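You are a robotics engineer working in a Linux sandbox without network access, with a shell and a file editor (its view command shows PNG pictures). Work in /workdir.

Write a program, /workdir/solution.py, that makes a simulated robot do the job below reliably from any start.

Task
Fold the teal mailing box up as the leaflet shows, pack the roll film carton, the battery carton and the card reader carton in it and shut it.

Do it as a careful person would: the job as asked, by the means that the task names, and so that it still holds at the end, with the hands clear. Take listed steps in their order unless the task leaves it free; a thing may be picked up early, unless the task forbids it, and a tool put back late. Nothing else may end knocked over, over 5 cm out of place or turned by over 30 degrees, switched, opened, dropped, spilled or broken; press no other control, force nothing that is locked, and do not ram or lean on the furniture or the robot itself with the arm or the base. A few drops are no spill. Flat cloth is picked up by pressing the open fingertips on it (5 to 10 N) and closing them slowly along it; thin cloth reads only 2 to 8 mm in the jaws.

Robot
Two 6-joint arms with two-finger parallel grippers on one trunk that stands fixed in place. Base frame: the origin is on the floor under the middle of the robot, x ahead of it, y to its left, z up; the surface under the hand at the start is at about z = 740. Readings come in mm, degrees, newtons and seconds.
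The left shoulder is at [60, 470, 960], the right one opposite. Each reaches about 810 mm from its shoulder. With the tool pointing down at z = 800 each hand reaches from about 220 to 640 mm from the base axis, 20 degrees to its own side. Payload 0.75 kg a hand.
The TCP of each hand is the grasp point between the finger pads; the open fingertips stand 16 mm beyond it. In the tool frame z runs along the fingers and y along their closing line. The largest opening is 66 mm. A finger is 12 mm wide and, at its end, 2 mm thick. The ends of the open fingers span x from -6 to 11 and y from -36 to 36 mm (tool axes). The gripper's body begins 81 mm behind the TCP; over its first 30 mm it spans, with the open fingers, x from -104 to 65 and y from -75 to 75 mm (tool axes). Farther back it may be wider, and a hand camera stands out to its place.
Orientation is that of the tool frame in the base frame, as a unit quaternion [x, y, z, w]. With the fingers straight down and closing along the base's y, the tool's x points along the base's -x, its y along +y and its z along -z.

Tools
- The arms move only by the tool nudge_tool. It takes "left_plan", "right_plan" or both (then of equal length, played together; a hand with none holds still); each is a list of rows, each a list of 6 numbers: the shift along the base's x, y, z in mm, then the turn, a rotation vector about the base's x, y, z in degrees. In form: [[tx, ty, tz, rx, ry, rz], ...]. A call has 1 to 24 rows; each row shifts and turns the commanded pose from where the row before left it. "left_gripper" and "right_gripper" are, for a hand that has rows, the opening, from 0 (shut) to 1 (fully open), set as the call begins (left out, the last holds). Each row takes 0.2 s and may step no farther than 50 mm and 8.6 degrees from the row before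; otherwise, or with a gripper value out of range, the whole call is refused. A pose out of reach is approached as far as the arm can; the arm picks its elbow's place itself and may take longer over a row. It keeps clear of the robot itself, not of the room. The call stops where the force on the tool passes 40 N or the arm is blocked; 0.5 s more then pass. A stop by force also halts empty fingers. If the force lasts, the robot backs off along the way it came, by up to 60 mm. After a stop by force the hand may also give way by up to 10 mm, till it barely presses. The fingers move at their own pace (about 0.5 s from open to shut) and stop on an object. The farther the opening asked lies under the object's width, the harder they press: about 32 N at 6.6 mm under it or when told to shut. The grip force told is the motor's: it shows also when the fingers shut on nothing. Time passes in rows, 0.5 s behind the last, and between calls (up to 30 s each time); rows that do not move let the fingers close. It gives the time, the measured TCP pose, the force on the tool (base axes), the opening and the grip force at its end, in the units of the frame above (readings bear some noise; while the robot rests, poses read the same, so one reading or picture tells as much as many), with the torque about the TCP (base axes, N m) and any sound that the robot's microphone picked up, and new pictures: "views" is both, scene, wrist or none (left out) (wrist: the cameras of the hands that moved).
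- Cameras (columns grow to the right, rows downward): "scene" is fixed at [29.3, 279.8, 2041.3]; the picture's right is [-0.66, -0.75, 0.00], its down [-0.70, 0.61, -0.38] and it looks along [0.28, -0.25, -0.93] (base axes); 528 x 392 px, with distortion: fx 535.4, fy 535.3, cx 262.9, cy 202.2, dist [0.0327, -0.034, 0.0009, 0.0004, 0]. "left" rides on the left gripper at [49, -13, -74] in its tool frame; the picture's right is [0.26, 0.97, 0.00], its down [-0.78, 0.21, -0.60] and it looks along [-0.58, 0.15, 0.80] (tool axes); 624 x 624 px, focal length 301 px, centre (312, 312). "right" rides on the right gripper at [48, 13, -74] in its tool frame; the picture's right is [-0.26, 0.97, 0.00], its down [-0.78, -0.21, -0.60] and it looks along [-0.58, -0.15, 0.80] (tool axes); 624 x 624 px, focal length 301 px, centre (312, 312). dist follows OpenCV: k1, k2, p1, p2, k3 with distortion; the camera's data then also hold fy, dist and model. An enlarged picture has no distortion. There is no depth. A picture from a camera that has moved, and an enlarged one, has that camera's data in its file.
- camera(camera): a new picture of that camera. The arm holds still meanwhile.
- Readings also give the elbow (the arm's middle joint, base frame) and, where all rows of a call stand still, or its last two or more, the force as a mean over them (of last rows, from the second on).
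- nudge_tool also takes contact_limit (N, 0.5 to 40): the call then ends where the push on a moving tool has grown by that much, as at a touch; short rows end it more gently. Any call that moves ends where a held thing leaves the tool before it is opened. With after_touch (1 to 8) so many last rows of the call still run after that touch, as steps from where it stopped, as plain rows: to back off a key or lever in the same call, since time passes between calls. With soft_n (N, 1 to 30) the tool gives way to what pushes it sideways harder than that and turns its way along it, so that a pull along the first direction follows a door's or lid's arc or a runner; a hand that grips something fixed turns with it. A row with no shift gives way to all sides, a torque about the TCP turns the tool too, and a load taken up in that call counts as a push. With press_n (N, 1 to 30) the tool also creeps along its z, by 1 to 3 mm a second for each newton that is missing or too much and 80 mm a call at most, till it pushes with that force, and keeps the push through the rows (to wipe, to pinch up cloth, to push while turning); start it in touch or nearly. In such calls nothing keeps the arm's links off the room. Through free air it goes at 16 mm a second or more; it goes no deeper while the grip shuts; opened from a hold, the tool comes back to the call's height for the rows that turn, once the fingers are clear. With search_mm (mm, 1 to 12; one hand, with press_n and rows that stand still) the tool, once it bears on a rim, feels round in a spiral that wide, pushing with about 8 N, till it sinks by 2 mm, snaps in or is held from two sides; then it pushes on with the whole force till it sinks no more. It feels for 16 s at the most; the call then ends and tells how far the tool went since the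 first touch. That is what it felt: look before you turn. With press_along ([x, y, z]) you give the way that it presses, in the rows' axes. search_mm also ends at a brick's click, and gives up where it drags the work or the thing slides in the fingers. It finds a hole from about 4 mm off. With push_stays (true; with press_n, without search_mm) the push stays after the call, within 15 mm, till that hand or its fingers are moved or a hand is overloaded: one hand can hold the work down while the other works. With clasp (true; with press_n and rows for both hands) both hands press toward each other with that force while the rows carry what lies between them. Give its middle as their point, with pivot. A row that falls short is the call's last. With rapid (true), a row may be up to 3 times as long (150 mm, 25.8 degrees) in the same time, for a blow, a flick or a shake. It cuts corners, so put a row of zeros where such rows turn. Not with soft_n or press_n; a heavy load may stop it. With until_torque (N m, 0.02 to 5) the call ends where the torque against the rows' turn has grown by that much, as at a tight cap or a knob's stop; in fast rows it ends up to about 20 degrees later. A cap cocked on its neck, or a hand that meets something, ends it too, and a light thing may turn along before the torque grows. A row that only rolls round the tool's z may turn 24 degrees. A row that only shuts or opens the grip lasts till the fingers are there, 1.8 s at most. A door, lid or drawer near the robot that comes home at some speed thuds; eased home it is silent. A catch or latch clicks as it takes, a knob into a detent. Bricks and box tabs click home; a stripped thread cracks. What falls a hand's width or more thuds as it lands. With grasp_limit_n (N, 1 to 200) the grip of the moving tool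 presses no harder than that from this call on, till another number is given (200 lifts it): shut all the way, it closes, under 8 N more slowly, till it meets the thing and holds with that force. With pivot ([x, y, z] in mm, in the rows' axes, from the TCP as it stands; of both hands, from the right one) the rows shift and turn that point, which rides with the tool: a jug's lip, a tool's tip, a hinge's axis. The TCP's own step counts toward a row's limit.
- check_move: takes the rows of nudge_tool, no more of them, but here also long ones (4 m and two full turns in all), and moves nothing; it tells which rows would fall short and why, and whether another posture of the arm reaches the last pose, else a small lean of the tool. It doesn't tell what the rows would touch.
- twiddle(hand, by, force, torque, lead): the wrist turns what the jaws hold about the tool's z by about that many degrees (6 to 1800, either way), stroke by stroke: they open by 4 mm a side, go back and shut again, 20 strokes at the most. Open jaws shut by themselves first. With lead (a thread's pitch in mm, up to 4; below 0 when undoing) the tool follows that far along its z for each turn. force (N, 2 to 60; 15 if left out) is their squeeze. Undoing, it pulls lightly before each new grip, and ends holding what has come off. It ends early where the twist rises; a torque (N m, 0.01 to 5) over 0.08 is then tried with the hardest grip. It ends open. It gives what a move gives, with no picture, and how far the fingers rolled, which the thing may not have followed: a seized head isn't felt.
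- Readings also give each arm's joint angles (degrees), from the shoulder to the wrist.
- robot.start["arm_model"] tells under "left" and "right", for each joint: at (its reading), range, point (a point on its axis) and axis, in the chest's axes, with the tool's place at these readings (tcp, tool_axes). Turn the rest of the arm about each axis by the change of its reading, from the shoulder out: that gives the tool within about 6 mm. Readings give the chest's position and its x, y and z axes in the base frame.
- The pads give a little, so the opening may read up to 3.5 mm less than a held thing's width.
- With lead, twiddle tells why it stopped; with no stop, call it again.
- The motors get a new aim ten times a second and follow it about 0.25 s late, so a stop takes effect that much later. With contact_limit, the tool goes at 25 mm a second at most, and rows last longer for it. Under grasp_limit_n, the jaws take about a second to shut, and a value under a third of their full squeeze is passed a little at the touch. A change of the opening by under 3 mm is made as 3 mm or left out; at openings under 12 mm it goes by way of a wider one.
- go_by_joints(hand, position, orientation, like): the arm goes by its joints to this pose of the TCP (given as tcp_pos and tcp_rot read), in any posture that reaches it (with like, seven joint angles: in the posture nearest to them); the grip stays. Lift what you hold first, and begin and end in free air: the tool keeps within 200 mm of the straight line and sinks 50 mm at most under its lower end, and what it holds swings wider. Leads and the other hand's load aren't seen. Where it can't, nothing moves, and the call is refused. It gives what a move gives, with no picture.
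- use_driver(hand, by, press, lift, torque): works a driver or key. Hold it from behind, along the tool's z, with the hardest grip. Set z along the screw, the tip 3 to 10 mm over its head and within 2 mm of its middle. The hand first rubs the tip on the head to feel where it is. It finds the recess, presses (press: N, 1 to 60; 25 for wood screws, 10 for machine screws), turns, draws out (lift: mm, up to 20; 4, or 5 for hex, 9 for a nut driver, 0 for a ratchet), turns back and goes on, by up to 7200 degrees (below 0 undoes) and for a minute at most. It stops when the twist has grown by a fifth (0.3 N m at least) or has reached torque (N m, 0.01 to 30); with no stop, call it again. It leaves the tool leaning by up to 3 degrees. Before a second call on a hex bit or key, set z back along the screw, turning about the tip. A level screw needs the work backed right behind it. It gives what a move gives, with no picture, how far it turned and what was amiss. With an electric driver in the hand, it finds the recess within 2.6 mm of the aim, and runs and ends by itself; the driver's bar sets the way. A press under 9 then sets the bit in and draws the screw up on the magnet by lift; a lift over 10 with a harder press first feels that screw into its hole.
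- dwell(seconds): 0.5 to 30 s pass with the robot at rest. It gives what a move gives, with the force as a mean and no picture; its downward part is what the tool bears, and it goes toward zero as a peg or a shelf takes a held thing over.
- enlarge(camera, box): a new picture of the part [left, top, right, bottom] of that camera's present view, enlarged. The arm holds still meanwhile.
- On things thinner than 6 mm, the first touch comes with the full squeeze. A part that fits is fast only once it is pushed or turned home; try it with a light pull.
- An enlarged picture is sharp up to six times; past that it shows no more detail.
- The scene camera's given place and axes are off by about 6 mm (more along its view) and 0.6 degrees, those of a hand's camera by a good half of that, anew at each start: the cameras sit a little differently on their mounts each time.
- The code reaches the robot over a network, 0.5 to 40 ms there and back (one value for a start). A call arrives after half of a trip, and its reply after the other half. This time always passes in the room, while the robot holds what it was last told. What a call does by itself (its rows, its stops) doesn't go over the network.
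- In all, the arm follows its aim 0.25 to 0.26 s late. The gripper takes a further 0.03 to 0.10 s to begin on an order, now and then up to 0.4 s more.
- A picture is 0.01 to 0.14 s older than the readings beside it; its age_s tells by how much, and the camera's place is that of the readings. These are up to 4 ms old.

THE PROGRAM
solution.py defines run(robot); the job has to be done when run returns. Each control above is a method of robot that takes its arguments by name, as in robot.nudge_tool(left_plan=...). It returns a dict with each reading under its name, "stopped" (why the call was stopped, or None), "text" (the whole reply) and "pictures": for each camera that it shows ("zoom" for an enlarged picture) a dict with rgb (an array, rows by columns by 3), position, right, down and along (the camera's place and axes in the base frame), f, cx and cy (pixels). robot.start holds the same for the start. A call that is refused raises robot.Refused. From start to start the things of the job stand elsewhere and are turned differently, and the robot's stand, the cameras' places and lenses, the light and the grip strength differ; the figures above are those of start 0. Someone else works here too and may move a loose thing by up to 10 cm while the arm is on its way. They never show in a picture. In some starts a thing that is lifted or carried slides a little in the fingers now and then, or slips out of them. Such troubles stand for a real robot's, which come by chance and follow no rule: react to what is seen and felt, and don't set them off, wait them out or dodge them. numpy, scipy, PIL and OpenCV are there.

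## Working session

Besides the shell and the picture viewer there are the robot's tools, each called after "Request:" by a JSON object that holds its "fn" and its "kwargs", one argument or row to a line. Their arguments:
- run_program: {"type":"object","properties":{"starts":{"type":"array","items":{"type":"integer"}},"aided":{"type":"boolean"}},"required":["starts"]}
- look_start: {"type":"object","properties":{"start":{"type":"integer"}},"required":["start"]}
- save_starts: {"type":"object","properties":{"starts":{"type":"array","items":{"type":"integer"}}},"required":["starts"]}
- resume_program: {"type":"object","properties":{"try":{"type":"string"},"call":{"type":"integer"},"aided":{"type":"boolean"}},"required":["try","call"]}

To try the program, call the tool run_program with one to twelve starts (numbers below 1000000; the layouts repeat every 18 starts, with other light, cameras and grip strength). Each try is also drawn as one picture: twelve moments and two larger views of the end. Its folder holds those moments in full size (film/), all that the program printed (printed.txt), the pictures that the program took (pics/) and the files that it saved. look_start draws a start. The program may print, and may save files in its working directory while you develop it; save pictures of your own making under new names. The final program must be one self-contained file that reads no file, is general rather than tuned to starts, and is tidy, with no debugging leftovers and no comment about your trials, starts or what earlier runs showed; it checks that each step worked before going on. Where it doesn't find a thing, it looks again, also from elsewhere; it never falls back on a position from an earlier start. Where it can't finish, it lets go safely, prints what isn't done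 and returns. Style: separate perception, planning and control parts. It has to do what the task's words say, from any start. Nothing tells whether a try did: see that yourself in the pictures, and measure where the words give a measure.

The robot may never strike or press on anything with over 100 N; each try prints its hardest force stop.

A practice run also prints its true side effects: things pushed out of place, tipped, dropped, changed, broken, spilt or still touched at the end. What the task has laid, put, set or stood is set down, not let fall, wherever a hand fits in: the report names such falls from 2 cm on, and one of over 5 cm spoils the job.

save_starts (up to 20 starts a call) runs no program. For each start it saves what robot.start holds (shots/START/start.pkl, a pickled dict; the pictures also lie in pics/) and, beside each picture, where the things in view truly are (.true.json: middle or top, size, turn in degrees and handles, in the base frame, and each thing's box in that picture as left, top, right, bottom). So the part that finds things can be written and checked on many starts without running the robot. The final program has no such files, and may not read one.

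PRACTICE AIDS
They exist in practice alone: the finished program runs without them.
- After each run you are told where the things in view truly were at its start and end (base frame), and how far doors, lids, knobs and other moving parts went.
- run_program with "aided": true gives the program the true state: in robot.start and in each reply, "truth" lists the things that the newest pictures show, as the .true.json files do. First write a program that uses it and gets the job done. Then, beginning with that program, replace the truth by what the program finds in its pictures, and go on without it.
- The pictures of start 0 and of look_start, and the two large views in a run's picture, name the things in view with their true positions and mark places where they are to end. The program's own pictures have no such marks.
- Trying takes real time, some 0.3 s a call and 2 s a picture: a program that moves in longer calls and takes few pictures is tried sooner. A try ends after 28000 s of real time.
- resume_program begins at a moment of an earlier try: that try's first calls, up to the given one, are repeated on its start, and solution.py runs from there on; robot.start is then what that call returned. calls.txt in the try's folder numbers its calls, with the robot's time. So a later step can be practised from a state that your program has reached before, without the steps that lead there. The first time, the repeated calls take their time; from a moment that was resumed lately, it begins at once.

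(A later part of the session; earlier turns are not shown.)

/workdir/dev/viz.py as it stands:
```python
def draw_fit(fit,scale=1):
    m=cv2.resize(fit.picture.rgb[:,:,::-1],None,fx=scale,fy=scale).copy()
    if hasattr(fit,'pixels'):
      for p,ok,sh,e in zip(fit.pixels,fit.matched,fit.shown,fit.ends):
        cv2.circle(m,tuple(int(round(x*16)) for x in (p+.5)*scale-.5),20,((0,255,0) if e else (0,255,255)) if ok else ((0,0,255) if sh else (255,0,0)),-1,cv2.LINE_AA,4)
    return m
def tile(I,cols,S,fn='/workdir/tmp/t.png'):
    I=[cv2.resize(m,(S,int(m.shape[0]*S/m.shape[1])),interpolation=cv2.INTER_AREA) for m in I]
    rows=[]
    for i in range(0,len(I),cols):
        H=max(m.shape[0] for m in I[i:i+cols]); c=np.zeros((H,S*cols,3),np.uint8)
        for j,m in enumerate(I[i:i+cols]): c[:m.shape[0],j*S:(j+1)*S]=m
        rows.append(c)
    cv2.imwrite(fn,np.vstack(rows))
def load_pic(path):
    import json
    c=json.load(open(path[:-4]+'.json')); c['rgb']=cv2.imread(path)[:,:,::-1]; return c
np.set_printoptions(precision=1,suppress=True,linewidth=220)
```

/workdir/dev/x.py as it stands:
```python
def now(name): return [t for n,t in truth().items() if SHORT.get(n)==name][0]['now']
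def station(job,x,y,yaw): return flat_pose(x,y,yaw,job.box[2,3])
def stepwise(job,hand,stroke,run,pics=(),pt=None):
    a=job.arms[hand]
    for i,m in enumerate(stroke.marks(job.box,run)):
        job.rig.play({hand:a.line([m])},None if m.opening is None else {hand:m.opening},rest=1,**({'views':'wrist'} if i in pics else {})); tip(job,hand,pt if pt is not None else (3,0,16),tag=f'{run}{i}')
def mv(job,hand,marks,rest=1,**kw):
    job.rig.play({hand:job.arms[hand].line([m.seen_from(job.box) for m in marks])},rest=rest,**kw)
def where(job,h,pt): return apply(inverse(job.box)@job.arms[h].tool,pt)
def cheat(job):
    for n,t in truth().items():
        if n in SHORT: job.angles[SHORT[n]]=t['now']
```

```bash
cd /workdir; ls; ls dev; wc -l dev/*.py; cat mk.sh
```

```text
__pycache__
dev
dry.py
mk.sh
pics
runs
shots
solution.py
start0
tile.py
tmp
a_geo.py
b_kin.py
c_model.py
d_see.py
e1.py
e2.py
e3.py
e4.py
e5.py
e_find.py
f_carton.py
g_rig.py
h_plan.py
i_job.py
j_work.py
lib0.py
lib1.py
m1.py
m2.py
off.py
viz.py
x.py
z_dev.py
    83 dev/a_geo.py
    70 dev/b_kin.py
    80 dev/c_model.py
   196 dev/d_see.py
    25 dev/e1.py
    32 dev/e2.py
    30 dev/e3.py
    36 dev/e4.py
    12 dev/e5.py
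    90 dev/e_find.py
   101 dev/f_carton.py
   194 dev/g_rig.py
   638 dev/h_plan.py
    61 dev/i_job.py
   286 dev/j_work.py
    63 dev/lib0.py
    73 dev/lib1.py
    17 dev/m1.py
    15 dev/m2.py
     9 dev/off.py
    18 dev/viz.py
    12 dev/x.py
    53 dev/z_dev.py
  2194 total
#!/bin/bash
# usage: mk.sh main.py [checkpoint.pkl]
cd /workdir/dev; cat [a-y]_*.py viz.py z_dev.py x.py "$1" > ../solution.py
if [ -n "$2" ]; then echo "BLOB='$(base64 -w0 /workdir/runs/$2)'" >> ../solution.py; python3 -c "
import pickle;print('resume at call',pickle.load(open('/workdir/runs/$2','rb'))[0])"; fi
python3 -m py_compile ../solution.py
```

```bash
cd /workdir; cat dev/a_geo.py dev/b_kin.py dev/c_model.py
```

```text
import re
from functools import lru_cache
from itertools import groupby, product

import cv2
import numpy as np
from scipy.optimize import least_squares
from scipy.spatial import cKDTree
from scipy.spatial.transform import Rotation

HANDS = ("left", "right")
EX, EY, EZ = np.eye(3)


def vec(*values):
    return np.array(values, float)


def unit(v):
    return np.asarray(v, float) / np.linalg.norm(v)


def turn(rotvec):
    """Rotation matrix of a rotation vector in degrees."""
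    x, y, z = np.radians(rotvec)
    angle = np.sqrt(x * x + y * y + z * z)
    if angle < 1e-12:
        return np.eye(3)
    k = np.array([[0, -z, y], [z, 0, -x], [-y, x, 0]]) / angle
    return np.eye(3) + np.sin(angle) * k + (1 - np.cos(angle)) * k @ k


def rotvec(matrix):
    return np.degrees(Rotation.from_matrix(matrix[:3, :3]).as_rotvec())


def pose(position=(0, 0, 0), rotation=None):
    m = np.eye(4)
    m[:3, 3] = position
    if rotation is not None:
        m[:3, :3] = rotation
    return m


def inverse(m):
    return pose(-m[:3, :3].T @ m[:3, 3], m[:3, :3].T)


def apply(m, points):
    return np.asarray(points, float) @ m[:3, :3].T + m[:3, 3]


def turn_about(point, rotation_vector):
    r = turn(rotation_vector)
    return pose(point - r @ point, r)


def flat_pose(x, y, yaw, z=0.0):
    return pose((x, y, z), turn((0, 0, yaw)))


def yaw_of(m):
    return np.degrees(np.arctan2(m[1, 0], m[0, 0]))


def wrap(angle, period=360.0):
    return (angle + period / 2) % period - period / 2


def blend(a, b, s):
    """The pose at the fraction s of the way from a to b."""
    return pose(a[:3, 3] + s * (b[:3, 3] - a[:3, 3]),
                turn(s * rotvec(b[:3, :3] @ a[:3, :3].T)) @ a[:3, :3])


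def sind(a):
    return np.sin(np.radians(a))


def cosd(a):
    return np.cos(np.radians(a))


class Kinematics:
    """Six joints with a spherical wrist; angles in degrees."""

    UPPER = vec(59.5, 0, 300)
    FOREARM = 300.0
    HAND = 199.75
    LOW = vec(-175, -104, 2, -175, -105, -175)
    HIGH = vec(175, 70, 178, 175, 126, 175)

    def __init__(self, hand):
        self.sign = -1.0 if hand == "left" else 1.0
        self.shoulder = vec(60, -470 * self.sign, 960)

    def chain(self, q):
        """Tool pose, and a point and the direction of each joint's axis."""
        local = (self.sign * EZ, EY, EY, self.sign * EZ, EY, self.sign * EZ)
        links = (0 * EZ, self.UPPER, self.FOREARM * EZ, 0 * EZ, 0 * EZ, self.HAND * EZ)
        p, r, points, axes = self.shoulder, np.eye(3), [], []
        for angle, axis, link in zip(q, local, links):
            points.append(p)
            axes.append(r @ axis)
            r = r @ turn(axis * angle)
            p = p + r @ link
        return pose(p, r), np.array(points), np.array(axes)

    def forward(self, q):
        return self.chain(q)[0]

    def jacobian(self, q):
        """Tool shift (mm) and turn (rad) per radian of each joint."""
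        tool, points, axes = self.chain(q)
        return np.vstack([np.cross(axes, tool[:3, 3] - points).T, axes.T])

    def solve(self, tool, near):
        """Joint angles for a tool pose, nearest to `near`; None if out of reach."""
        w = tool[:3, 3] - self.HAND * tool[:3, 2] - self.shoulder
        upper, reach = np.linalg.norm(self.UPPER), np.linalg.norm(w)
        c = (reach ** 2 - upper ** 2 - self.FOREARM ** 2) / (2 * upper * self.FOREARM)
        if abs(c) > 0.995:
            return None
        bend, heading = np.arccos(c), np.arctan2(w[1], w[0])
        lean = np.arctan2(np.hypot(w[0], w[1]), w[2]) - np.arctan2(
            self.FOREARM * np.sin(bend), upper + self.FOREARM * c)
        crook = np.arctan2(self.UPPER[0], self.UPPER[2])
        arm = np.degrees([self.sign * heading, lean - crook, bend + crook])
        m = (turn(EZ * np.degrees(heading)) @ turn(EY * (arm[1] + arm[2]))).T @ tool[:3, :3]
        found = []
        for flip in (1, -1):
            wrist = np.degrees([self.sign * np.arctan2(flip * m[1, 2], flip * m[0, 2]),
                                flip * np.arccos(np.clip(m[2, 2], -1, 1)),
                                self.sign * np.arctan2(flip * m[2, 1], -flip * m[2, 0])])
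            found.append(np.r_[arm, near[3:] + wrap(wrist - near[3:])])
        return min(found, key=lambda q: np.abs(q - near).sum())

    def weight_torques(self, q):
        """The torques (N m) that the arm's own weight puts on its joints."""
        tool, points, axes = self.chain(q)
        masses = (((points[1] + points[2]) / 2, 0.8, 2), ((points[2] + points[3]) / 2, 0.55, 3),
                  (apply(tool, (-12, 0, -110)), 0.75, 6))
        torques = np.zeros(6)
        for centre, mass, joints in masses:
            moments = np.cross(centre - points[:joints], (0, 0, -9.81e-3 * mass))
            torques[:joints] += (moments * axes[:joints]).sum(1)
        return torques

    def margin(self, q):
        """Degrees left to the nearest joint limit."""
        return -1.0 if q is None else min((q - self.LOW).min(), (self.HIGH - q).min())


TABLE_Z = 740.0
CARD = 3.0


def mirrored(half):
    return half + [(-x, y) for x, y in reversed(half)]


def make_panels():
    """name: (parent, point on the crease, crease axis, outline), all in the flat blank's frame."""
    panels = {
        "base": (None, None, None, mirrored([(86.5, -71.5), (86.5, 71.5)])),
        "front": ("base", (0, -71.5), (-1, 0), mirrored([(88.3, -125.6), (88.3, -78), (86.5, -71.5)])),
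        "top": ("front", (0, -124.6), (-1, 0), mirrored([(84.5, -131.2), (84.5, -124.6)])),
        "inner": ("top", (0, -131.2), (-1, 0), mirrored(
            [(30.3, -183.3), (32.3, -186.2), (63.5, -186.2), (65.5, -183.3), (81.3, -183.3), (84.3, -131.2)])),
        "back": ("base", (0, 71.5), (1, 0), mirrored([(86.6, 71.5), (86.6, 125.6)])),
        "lid": ("back", (0, 124.9), (1, 0), mirrored([(82.8, 124.9), (82.8, 258.2)])),
        "flap": ("lid", (0, 257.8), (1, 0), mirrored([(77.3, 257.8), (65.5, 302.3)])),
    }
    ear = [(90, 68.3), (138.1, 68.3), (138.1, 108.5), (128.2, 128.4), (90, 128.4)]
    wing = [(82.2, 131.5), (91.4, 133.5), (100.3, 139.1), (109.3, 149.1), (118.2, 163), (127.2, 181),
            (127.2, 233.7), (82.2, 251.2)]
    side = [(86.5, -69.1), (139.8, -69.1), (139.8, 69.1), (86.5, 69.1)]
    for tag, s in (("L", -1), ("R", 1)):
        panels["side" + tag] = ("base", (s * 86.5, 0), (0, -s), [(s * x, y) for x, y in side][::s])
        panels["wing" + tag] = ("lid", (s * 82.2, 0), (0, -s), [(s * x, y) for x, y in wing][::s])
        for end, e in (("F", -1), ("B", 1)):
            panels["ear" + end + tag] = ("side" + tag, (0, e * 68.3), (e, 0),
                                         [(s * x, e * y) for x, y in ear][::s * e])
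    return {name: (parent, parent and vec(*point, CARD / 2), parent and vec(*axis, 0), np.array(outline, float))
            for name, (parent, point, axis, outline) in panels.items()}


PANELS = make_panels()
CREASES = [name for name in PANELS if name != "base"]
SLOTS = [np.array([(s * 29.4, -67.8), (s * 29.4, -63.2), (s * 66.2, -63.2), (s * 66.2, -67.8)][::s])
         for s in (-1, 1)]


def panel_poses(angles):
    """Where each panel's points of the flat blank have gone, in the box's frame."""
    poses = {}
    for name, (parent, point, axis, _) in PANELS.items():
        poses[name] = poses[parent] @ turn_about(point, axis * angles.get(name, 0.0)) if parent else np.eye(4)
    return poses


def inside(outline, points):
    x, y = points[..., 0, None], points[..., 1, None]
    a, b = outline, np.roll(outline, -1, 0)
    crosses = (a[:, 1] > y) != (b[:, 1] > y)
    at = a[:, 0] + (y - a[:, 1]) * (b[:, 0] - a[:, 0]) / (b[:, 1] - a[:, 1] + 1e-9)
    return (crosses & (x < at)).sum(-1) % 2 == 1


def make_edges(spacing=4.0):
    """Points on the cut edges of each panel, with the outward normals there."""
    edges = {}
    for name, (_, _, _, outline) in PANELS.items():
        points, normals = [], []
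        for loop in [outline] + (SLOTS if name == "base" else []):
            for a, b in zip(loop, np.roll(loop, -1, 0)):
                length = np.linalg.norm(b - a)
                count = int((length - 2) / spacing + 0.5)
                for s in (np.arange(count) + 0.5) / max(count, 1):
                    points.append(a + (b - a) * s)
                    normals.append(vec(b[1] - a[1], a[0] - b[0]) / length)
        points, normals = np.array(points), np.array(normals)
        cut = np.ones(len(points), bool)
        for other in PANELS:
            if other != name:
                cut &= ~inside(PANELS[other][3], points + 0.6 * normals)
        edges[name] = (points[cut], normals[cut])
    return edges


EDGES = make_edges()
```

```bash
cd /workdir; cat dev/d_see.py dev/e_find.py dev/f_carton.py
```

```text
class Picture:
    """One picture, free of distortion, with the colour measures that the search for edges needs."""

    def __init__(self, data):
        rgb = np.ascontiguousarray(data["rgb"])
        self.f, self.cx, self.cy = data["f"], data["cx"] - 0.5, data["cy"] - 0.5
        if data.get("dist") is not None:
            matrix = np.array([[self.f, 0, self.cx], [0, self.f, self.cy], [0, 0, 1]])
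            rgb = cv2.undistort(rgb, matrix, np.array(data["dist"], float))
        axes = np.stack([data["right"], data["down"], data["along"]], 1)
        self.told_pose = pose(data["position"], Rotation.from_matrix(axes).as_matrix())
        self.rgb = rgb
        self.height, self.width = rgb.shape[:2]
        smooth = cv2.GaussianBlur(rgb.astype(np.float32), (0, 0), 0.7)
        r, g, b = cv2.split(smooth)
        self.grey = (r + g + b) / 3
        self.chroma = (g + b) / 2 - r
        self.tealness = self.chroma / (self.grey + 12)
        self.teal = self.tealness > 0.25
        self.card_grey = np.percentile(self.grey[self.teal], 70) if self.teal.any() else 100.0
        dark = (self.tealness < 0.2) & (self.grey < 0.95 * self.card_grey)
        bulk = cv2.morphologyEx(dark.astype(np.uint8), cv2.MORPH_OPEN, disc(6))
        self.hidden = cv2.dilate(bulk, disc(3)) > 0

    def project(self, camera, points):
        p = apply(inverse(camera), points)
        depth = np.maximum(p[..., 2], 1e-3)
        return np.stack([self.cx + self.f * p[..., 0] / depth, self.cy + self.f * p[..., 1] / depth], -1)

    def onto_level(self, camera, pixels, z):
        """Where the rays through these pixels meet the level z."""
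        pixels = np.asarray(pixels, float)
        rays = np.stack([(pixels[..., 0] - self.cx) / self.f, (pixels[..., 1] - self.cy) / self.f,
                         np.ones(pixels.shape[:-1])], -1) @ camera[:3, :3].T
        return camera[:3, 3] + rays * ((z - camera[2, 3]) / rays[..., 2:])

    def holds(self, pixels, border=3):
        return ((pixels[..., 0] > border) & (pixels[..., 0] < self.width - 1 - border)
                & (pixels[..., 1] > border) & (pixels[..., 1] < self.height - 1 - border))

    @staticmethod
    def sample(image, pixels):
        grid = np.atleast_2d(pixels[..., 0]).astype(np.float32), np.atleast_2d(pixels[..., 1]).astype(np.float32)
        values = cv2.remap(image.astype(np.float32), *grid, cv2.INTER_LINEAR, borderMode=cv2.BORDER_REPLICATE)
        return values.reshape(pixels.shape[:-1])


def disc(radius):
    return cv2.getStructuringElement(cv2.MORPH_ELLIPSE, (2 * radius + 1, 2 * radius + 1))


def first_card(poses, eye, points):
    """For the rays from the eye through the points: the fraction of the way at which each meets card first."""
    nearest = np.full(len(points), np.inf)
    for name, m in poses.items():
        back = inverse(m)
        e, p = apply(back, eye), apply(back, points)
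        face = CARD if e[2] > CARD / 2 else 0.0
        s = (face - e[2]) / (p[:, 2] - e[2] + 1e-9)
        at = e[:2] + s[:, None] * (p[:, :2] - e[:2])
        outline = PANELS[name][3]
        near = np.flatnonzero((s > 0) & (at > outline.min(0)).all(1) & (at < outline.max(0)).all(1))
        hit = inside(outline, at[near])
        for slot in SLOTS if name == "base" else []:
            hit &= ~inside(slot, at[near])
        nearest[near[hit]] = np.minimum(nearest[near[hit]], s[near[hit]])
    return nearest


def visible_edges(picture, camera, box, angles):
    """The points of the cut edges in view: panel, point on the flat blank, outward normal in the picture,
    and whether the card's colour ends there (else more card lies behind)."""
    poses = {name: box @ m for name, m in panel_poses(angles).items()}
    eye = camera[:3, 3]
    names, local, world, along, outward, rim = [], [], [], [], [], []
    for name, (points, normals) in EDGES.items():
        m = poses[name]
        e = apply(inverse(m), eye)
        p = np.c_[points, np.full(len(points), CARD if e[2] > CARD / 2 else 0.0)]
        n = np.c_[normals, np.zeros(len(points))]
        distance = np.linalg.norm(e - p, axis=1)
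        keep = abs(e[2] - CARD / 2) / distance > 0.06
        names += [name] * keep.sum()
        local.append(p[keep])
        world.append(apply(m, p[keep]))
        outward.append(n[keep] @ m[:3, :3].T)
        along.append(np.cross(n[keep], EZ) @ m[:3, :3].T)
        rim.append((((e - p) * n).sum(1) / distance * CARD * picture.f / distance)[keep])
    names = np.array(names)
    local, world, along, outward, rim = map(np.concatenate, (local, world, along, outward, rim))
    pixels = picture.project(camera, world)
    tangent = picture.project(camera, world + 0.1 * along) - pixels
    normal = np.c_[tangent[:, 1], -tangent[:, 0]] / (np.linalg.norm(tangent, axis=1)[:, None] + 1e-9)
    normal *= np.sign(((picture.project(camera, world + 0.1 * outward) - pixels) * normal).sum(1))[:, None]
    depth = apply(inverse(camera), world)[:, 2]
    keep = picture.holds(pixels) & (depth > 20)
    names, local, world, normal, rim, depth = (a[keep] for a in (names, local, world, normal, rim, depth))
    keep = first_card(poses, eye, world) > 1 - 1.5 / depth
    beyond = world + (normal @ camera[:3, :2].T) * (2.5 * depth / picture.f)[:, None]
    ends = (rim > 1.5) | np.isinf(first_card(poses, eye, beyond))
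    return names[keep], local[keep], normal[keep], ends[keep]


def edge_candidates(picture, pixels, normal, ends, reach, count=3):
    """Offsets along the normals (px) at which the card's face seems to end; NaN where there is none."""
    steps = np.arange(-reach - 3, reach + 4)
    line = pixels[:, None] + steps[None, :, None] * normal[:, None]
    side = np.c_[normal[:, 1], -normal[:, 0]][:, None]
    chroma, grey, tealness = (sum(picture.sample(image, line + k * side) for k in (-1.5, 0, 1.5)) / 3
                              for image in (picture.chroma, picture.grey, picture.tealness))
    blocked = (picture.sample(picture.hidden, line) > 0) | ~picture.holds(line, 1)
    fall = (chroma[:, 1:-3] - chroma[:, 3:-1]) / (np.maximum(chroma[:, :-4], 0) + 10)
    step = np.abs(grey[:, 1:-3] - grey[:, 3:-1]) / (grey[:, 2:-2] + 10)
    valid = (tealness[:, :-4] > 0.25) & ~blocked[:, 2:-2] & ~blocked[:, 4:]
    sharp = np.where(ends[:, None], chroma[:, 1:-3] - chroma[:, 3:-1], np.abs(grey[:, 1:-3] - grey[:, 3:-1]))
    score = np.where(ends[:, None], fall / 0.16, np.where(tealness[:, 4:] > 0.25, step / 0.07, 0))
    left, middle, right = sharp[:, :-2], sharp[:, 1:-1], sharp[:, 2:]
    peak = (middle >= left) & (middle > right) & valid[:, 1:-1] & (score[:, 1:-1] > 1)
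    offset = steps[3:-3] + np.clip(0.5 * (left - right) / np.minimum(left - 2 * middle + right, -1e-6), -0.5, 0.5)
    order = np.argsort(np.where(peak, np.abs(offset), np.inf), 1)[:, :count]
    return np.take_along_axis(np.where(peak, offset, np.nan), order, 1)


def ancestors(name):
    return [] if name == "base" else [name] + ancestors(PANELS[name][0])


class Fit:
    """Fits the card's model to a picture. The unknowns are a shift and turn of the camera (in its own axes),
    a shift and turn of the box (in its own axes), and the angles of the creases."""

    def __init__(self, picture, camera, box, angles, spread):
        self.picture, self.start = picture, (camera, box, dict(angles))
        self.prior = np.linalg.inv(spread + 1e-8 * np.eye(len(spread)))
        self.x = np.zeros(12 + len(CREASES))
        self.information = np.zeros_like(self.prior)

    def state(self):
        camera, box, angles = self.start
        x = self.x
        return (camera @ pose(x[:3], turn(x[3:6])), box @ pose(x[6:9], turn(x[9:12])),
                {name: angles.get(name, 0.0) + x[12 + i] for i, name in enumerate(CREASES)})

    def linearise(self, names, local, normal):
        camera, box, angles = self.state()
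        poses = {name: box @ m for name, m in panel_poses(angles).items()}
        world = np.zeros_like(local)
        for name in set(names):
            world[names == name] = apply(poses[name], local[names == name])
        p = apply(inverse(camera), world)
        pull = np.c_[normal, -(normal * p[:, :2]).sum(1) / p[:, 2]] * (self.picture.f / p[:, 2:])
        pull_world = pull @ camera[:3, :3].T
        jacobian = np.zeros((len(p), len(self.x)))
        jacobian[:, :3] = -pull
        jacobian[:, 3:6] = -np.radians(np.cross(p, pull))
        jacobian[:, 6:9] = pull_world @ box[:3, :3]
        jacobian[:, 9:12] = np.radians(np.cross(world - box[:3, 3], pull_world) @ box[:3, :3])
        for name in set(names):
            rows = names == name
            for crease in ancestors(name):
                _, point, axis, _ = PANELS[crease]
                arm = world[rows] - apply(poses[crease], point)
                jacobian[rows, 12 + CREASES.index(crease)] = np.radians(
                    np.cross(arm, pull_world[rows]) @ (poses[crease][:3, :3] @ axis))
        return self.picture.project(camera, world), jacobian

    def run(self, reaches=(16, 8, 4)):
        for reach in reaches:
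            names, local, normal, ends = visible_edges(self.picture, *self.state())
            self.names, self.matched, self.shown = names, np.zeros(len(names), bool), np.zeros(len(names), bool)
            if len(names) < 10:
                return self
            origin, _ = self.linearise(names, local, normal)
            found = edge_candidates(self.picture, origin, normal, ends, reach)
            for scale in reach * vec(0.6, 0.45, 0.3, 0.25):
                pixels, jacobian = self.linearise(names, local, normal)
                misses = np.nan_to_num(found - ((pixels - origin) * normal).sum(1)[:, None], nan=1e3)
                miss = misses[np.arange(len(misses)), np.abs(misses).argmin(1)]
                weight = np.where(ends, 1.0, 0.5) / (1 + (miss / scale) ** 2) ** 2 / (1.0 + scale) ** 2
                self.information = jacobian.T @ (weight[:, None] * jacobian)
                self.x += np.linalg.solve(self.information + self.prior,
                                          jacobian.T @ (weight * miss) - self.prior @ self.x)
            self.pixels, self.miss, self.ends = pixels, miss, ends
            self.shown = self.picture.sample(self.picture.hidden, pixels) == 0
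            self.matched = (np.abs(miss) < 1.5) & self.shown
        return self

    def spread(self):
        return np.linalg.inv(self.information + self.prior)

    def share(self, *panels):
        """The share of the edges in plain view that were found where the model has them."""
        rows = self.shown & (np.isin(self.names, panels) if panels else True)
        return (self.matched & rows).sum() / max(rows.sum(), 8)


def silhouette(picture, camera, box, angles, origin, scale, size):
    """The card as the camera sees it, drawn on a map of the table."""
    mask = np.zeros((size, size), np.uint8)
    eye = camera[:3, 3]
    for name, m in panel_poses(angles).items():
        outline = PANELS[name][3]
        p = apply(box @ m, np.c_[outline, np.full(len(outline), CARD / 2)])
        p = eye + (p - eye) * (box[2, 3] - eye[2]) / (p[:, 2:] - eye[2])
        cv2.fillPoly(mask, [np.round((p[:, 1::-1] - origin[::-1]) / scale * 16).astype(np.int32)], 1, shift=4)
    return mask


def table_map(picture, camera, image, z, low, high, scale):
    """An image resampled onto the level z; rows run along x and columns along y. Also tells what is in view."""
    x, y = np.meshgrid(np.arange(low[0], high[0], scale), np.arange(low[1], high[1], scale), indexing="ij")
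    points = np.stack([x, y, np.full(x.shape, z)], -1)
    pixels = picture.project(camera, points).astype(np.float32)
    values = cv2.remap(image.astype(np.float32), pixels[..., 0], pixels[..., 1], cv2.INTER_LINEAR)
    return values, picture.holds(pixels, 0)


def search_box(picture, camera, angles, z, yaws, scale=4.0, half=400.0):
    """The pose on the table at which the card's silhouette covers the teal in the picture best."""
    low, high = vec(150, -250) - half, vec(650, 450) + half
    evidence = np.where(picture.teal, 1.0, np.where(picture.hidden, 0.0, -1.0))
    evidence, in_view = table_map(picture, camera, evidence, z, low, high, scale)
    evidence *= in_view
    middle, best = vec(380, 100), (-np.inf, None)
    for yaw in yaws:
        shape = silhouette(picture, camera, flat_pose(*middle, yaw, z), angles, middle - half, scale,
                           int(2 * half / scale))
        template = 2.0 * shape - cv2.dilate(shape, disc(4))
        _, score, _, (column, row) = cv2.minMaxLoc(
            cv2.matchTemplate(evidence, template.astype(np.float32), cv2.TM_CCORR))
        if score > best[0]:
            best = score, flat_pose(*(low + half + scale * vec(row, column)), yaw, z)
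    return best[1]


def spread_of(camera=(0, 0), box=(0, 0), lift=(0, 0), **angles):
    """Covariance for a Fit from the deviations of the camera (mm, degrees), of the box along the table,
    of the box off the table, and of the creases."""
    sigma = np.r_[[camera[0]] * 3, [camera[1]] * 3, box[0], box[0], lift[0], lift[1], lift[1], box[1],
                  [angles.get(name, 0.0) for name in CREASES]]
    return np.diag(sigma ** 2)


def nominal_mount(hand):
    s = -1 if hand == "left" else 1
    axes = np.array([[-0.2562 * s, 0.9666, 0], [-0.776, -0.206 * s, -0.596], [-0.5763, -0.1526 * s, 0.8028]])
    return pose((48.8, 12.85 * s, -73.05), Rotation.from_matrix(axes.T).as_matrix())


class ArmModel:
    """How an arm and its camera truly stand for given joint readings."""

    PRIOR = np.r_[0.7, 0.5, 0.5, 3, 3, 3, [3] * 3, [0.3] * 3, 3, 3, 1.5]

    def __init__(self, hand, errors=np.zeros(15)):
        self.errors = errors
        self.offset = errors[:6]
        self.mount = nominal_mount(hand) @ pose(errors[6:9], turn(errors[9:12]))
        self.kin = Kinematics(hand)
        self.kin.shoulder = self.kin.shoulder + errors[12:]

    def camera(self, readings):
        return self.kin.forward(readings + self.offset) @ self.mount


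def calibrate(sightings, box):
    """Fits both arms' errors and the blank's pose to sightings (hand, joint readings, camera pose in the
    blank's frame, its covariance). Returns the arms' models, the blank's pose and each sighting's misfit."""
    noise = np.diag(vec(0.3, 0.3, 0.3, 0.07, 0.07, 0.07) ** 2)
    weights = [np.linalg.cholesky(np.linalg.inv(0.1 * s[3] + noise)).T for s in sightings]
    prior = np.r_[ArmModel.PRIOR, ArmModel.PRIOR, 15, 15, 2, 3]

    def unpack(x):
        models = {hand: ArmModel(hand, x[15 * i:15 * i + 15]) for i, hand in enumerate(HANDS)}
        return models, box @ pose(x[30:33], turn(EZ * x[33]))

    def misfits(x):
        models, blank = unpack(x)
        gaps = [inverse(blank @ seen) @ models[hand].camera(readings) for hand, readings, seen, _ in sightings]
        return np.array([w @ np.r_[gap[:3, 3], rotvec(gap)] for w, gap in zip(weights, gaps)])

    x = least_squares(lambda x: np.r_[misfits(x).ravel(), x / prior], np.zeros(len(prior)), x_scale=prior,
                      loss="soft_l1", f_scale=2.0, ftol=1e-4).x
    return *unpack(x), np.linalg.norm(misfits(x), axis=1)


CARTONS = {"roll film": (75.0, 28.0, 28.0), "battery": (60.0, 42.0, 22.0), "card reader": (68.0, 38.0, 20.0)}
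BOARD = 8.0


class Carton:
    """A carton as seen: the pose of the middle of its bottom, its size as it lies, and how clearly it showed."""

    def __init__(self, name, place, size, clearness):
        self.name, self.place, self.size, self.clearness = name, place, vec(*size), clearness

    def corners(self):
        return apply(self.place, [self.size * corner for corner in product((-0.5, 0.5), (-0.5, 0.5), (0, 1))])


def carton_colour(picture, name, pixels_per_mm):
    """How much each pixel has of the carton's colour (purple, orange or white), its print left out."""
    r, g, b = cv2.split(np.log(picture.rgb.astype(np.float32) + 15))
    if name == "roll film":
        colour = np.clip(b - g, -0.1, 0.5)
    elif name == "battery":
        colour = np.clip(np.minimum(r - b, 3 * (r - g)), 0.1, 1.1) * 0.8
    else:
        colour = 1.5 * (np.minimum(g, b) - 0.5 * np.abs(r - b))
    return cv2.morphologyEx(cv2.GaussianBlur(colour, (0, 0), 0.6), cv2.MORPH_CLOSE, disc(round(2 * pixels_per_mm + 0.4)))


def soft_fall(inner, outer):
    fall = np.clip(inner - outer, -0.3, 0.8)
    return np.sign(fall) * np.sqrt(np.abs(fall))


def weakest_counts(sides):
    return (np.min(sides, 0) + np.mean(sides, 0)) / 2


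def scan_for_carton(picture, camera, colour, name, size, level, low, high, cell=3.0):
    """For each yaw, the place (x, y, yaw) between two corners of the table at which the colour falls off best
    across all four sides of the carton's outline. The white carton's sides lie in shade, so its outline is that
    of its top; the others' runs along the bottom of the sides in view."""
    half = np.linalg.norm(high - low) / 2 + size[0]
    grid = np.stack(np.meshgrid(*[np.arange(-half, half, cell)] * 2, [0.0], indexing="ij"), -1)[:, :, 0]
    found = []
    for yaw in range(0, 180, 9):
        frame = flat_pose(*(low + high) / 2, yaw, level)
        points, eye = apply(frame, grid), apply(inverse(frame), camera[:3, 3])
        bottom, top = (picture.sample(colour, picture.project(camera, points + z * EZ)) for z in (0, size[2]))
        sides = []
        for k, sign in product((0, 1), (-1, 1)):
            in_view = (sign * (eye[k] - grid[..., k]) > size[k] / 2) & (name != "card reader")
            shifts = [-sign * round((size[k] / 2 + gap) / cell) for gap in (-4.5, 4.5)]
            fall = soft_fall(*(np.where(in_view, np.roll(bottom, n, k), np.roll(top, n, k)) for n in shifts))
            sides.append(cv2.blur(fall, (round(0.8 * size[1 - k] / cell) | 1, 1)[::1 - 2 * k]))
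        wanted = ((points[..., :2] > low) & (points[..., :2] < high)).all(-1) & picture.holds(picture.project(camera, points))
        scores = np.where(wanted, weakest_counts(sides), -1)
        found.append((scores.max(), np.r_[points.reshape(-1, 3)[scores.argmax(), :2], yaw]))
    return [place for _, place in sorted(found, key=lambda entry: -entry[0])]


def outline_contrast(picture, camera, colour, name, size, level, places, gap):
    """The measure of scan_for_carton at any places (x, y, yaw), taken this far (mm) to both sides of the outline."""
    c, s = cosd(places[:, 2]), sind(places[:, 2])
    axes = np.stack([np.c_[c, s], np.c_[-s, c]])
    sides = []
    for k, sign in product((0, 1), (-1, 1)):
        outward, along = sign * axes[k], axes[1 - k]
        middle = places[:, :2] + outward * size[k] / 2
        in_view = (((camera[:2, 3] - middle) * outward).sum(1) > 0) & (name != "card reader")
        flat = (middle[:, None, None] + along[:, None, None] * (np.linspace(-0.42, 0.42, 9) * size[1 - k])[:, None, None]
                + outward[:, None, None] * vec(-gap, gap)[:, None])
        height = np.broadcast_to((level + size[2] * ~in_view)[:, None, None, None], flat.shape[:-1] + (1,))
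        pixels = picture.project(camera, np.concatenate([flat, height], -1))
        values = picture.sample(colour, pixels.reshape(len(places), -1, 2)).reshape(len(places), -1, 2)
        sides.append((soft_fall(values[..., 0], values[..., 1]) * picture.holds(pixels).all(-1)).mean(1))
    return weakest_counts(sides)


def fit_carton(picture, camera, colour, name, size, level, place):
    """The carton that fits best near a place (x, y, yaw)."""
    pixel = np.linalg.norm(np.r_[place[:2], level] - camera[:3, 3]) / picture.f
    for gap, step, turn_by in ((3.0, 2.0, 3.0), (1.5, 1.0, 1.5), (0.7, 0.4, 0.6)):
        places = place + np.array(list(product(range(-2, 3), repeat=3))) * (step, step, turn_by)
        scores = outline_contrast(picture, camera, colour, name, size, level, places, max(gap, 1.2 * pixel))
        place = np.average(places, 0, np.exp((scores - scores.max()) / 0.008))
    return Carton(name, flat_pose(*place, level), size, scores.max())


def find_carton(picture, camera, name, low, high, levels, turned_over=False):
    """The carton that shows most clearly between two corners of the table, lying on one of these levels."""
    length, width, height = CARTONS[name]
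    colour = carton_colour(picture, name, picture.f / np.linalg.norm(np.r_[(low + high) / 2, levels[0]] - camera[:3, 3]))
    sizes = {(length, width, height), (length, height, width) if turned_over else (length, width, height)}
    best = max((fit_carton(picture, camera, colour, name, size, levels[0], place) for size in sizes
                for place in scan_for_carton(picture, camera, colour, name, size, levels[0], low, high)[:4]),
               key=lambda carton: carton.clearness)
    found, top = [best], best.place[:3, 3] + best.size[2] * EZ
    for level in levels[1:]:
        moved = top + (top - camera[:3, 3]) * (level - levels[0]) / (top[2] - camera[2, 3])
        found.append(fit_carton(picture, camera, colour, name, best.size, level, np.r_[moved[:2], yaw_of(best.place)]))
    return max(found, key=lambda carton: carton.clearness)
```

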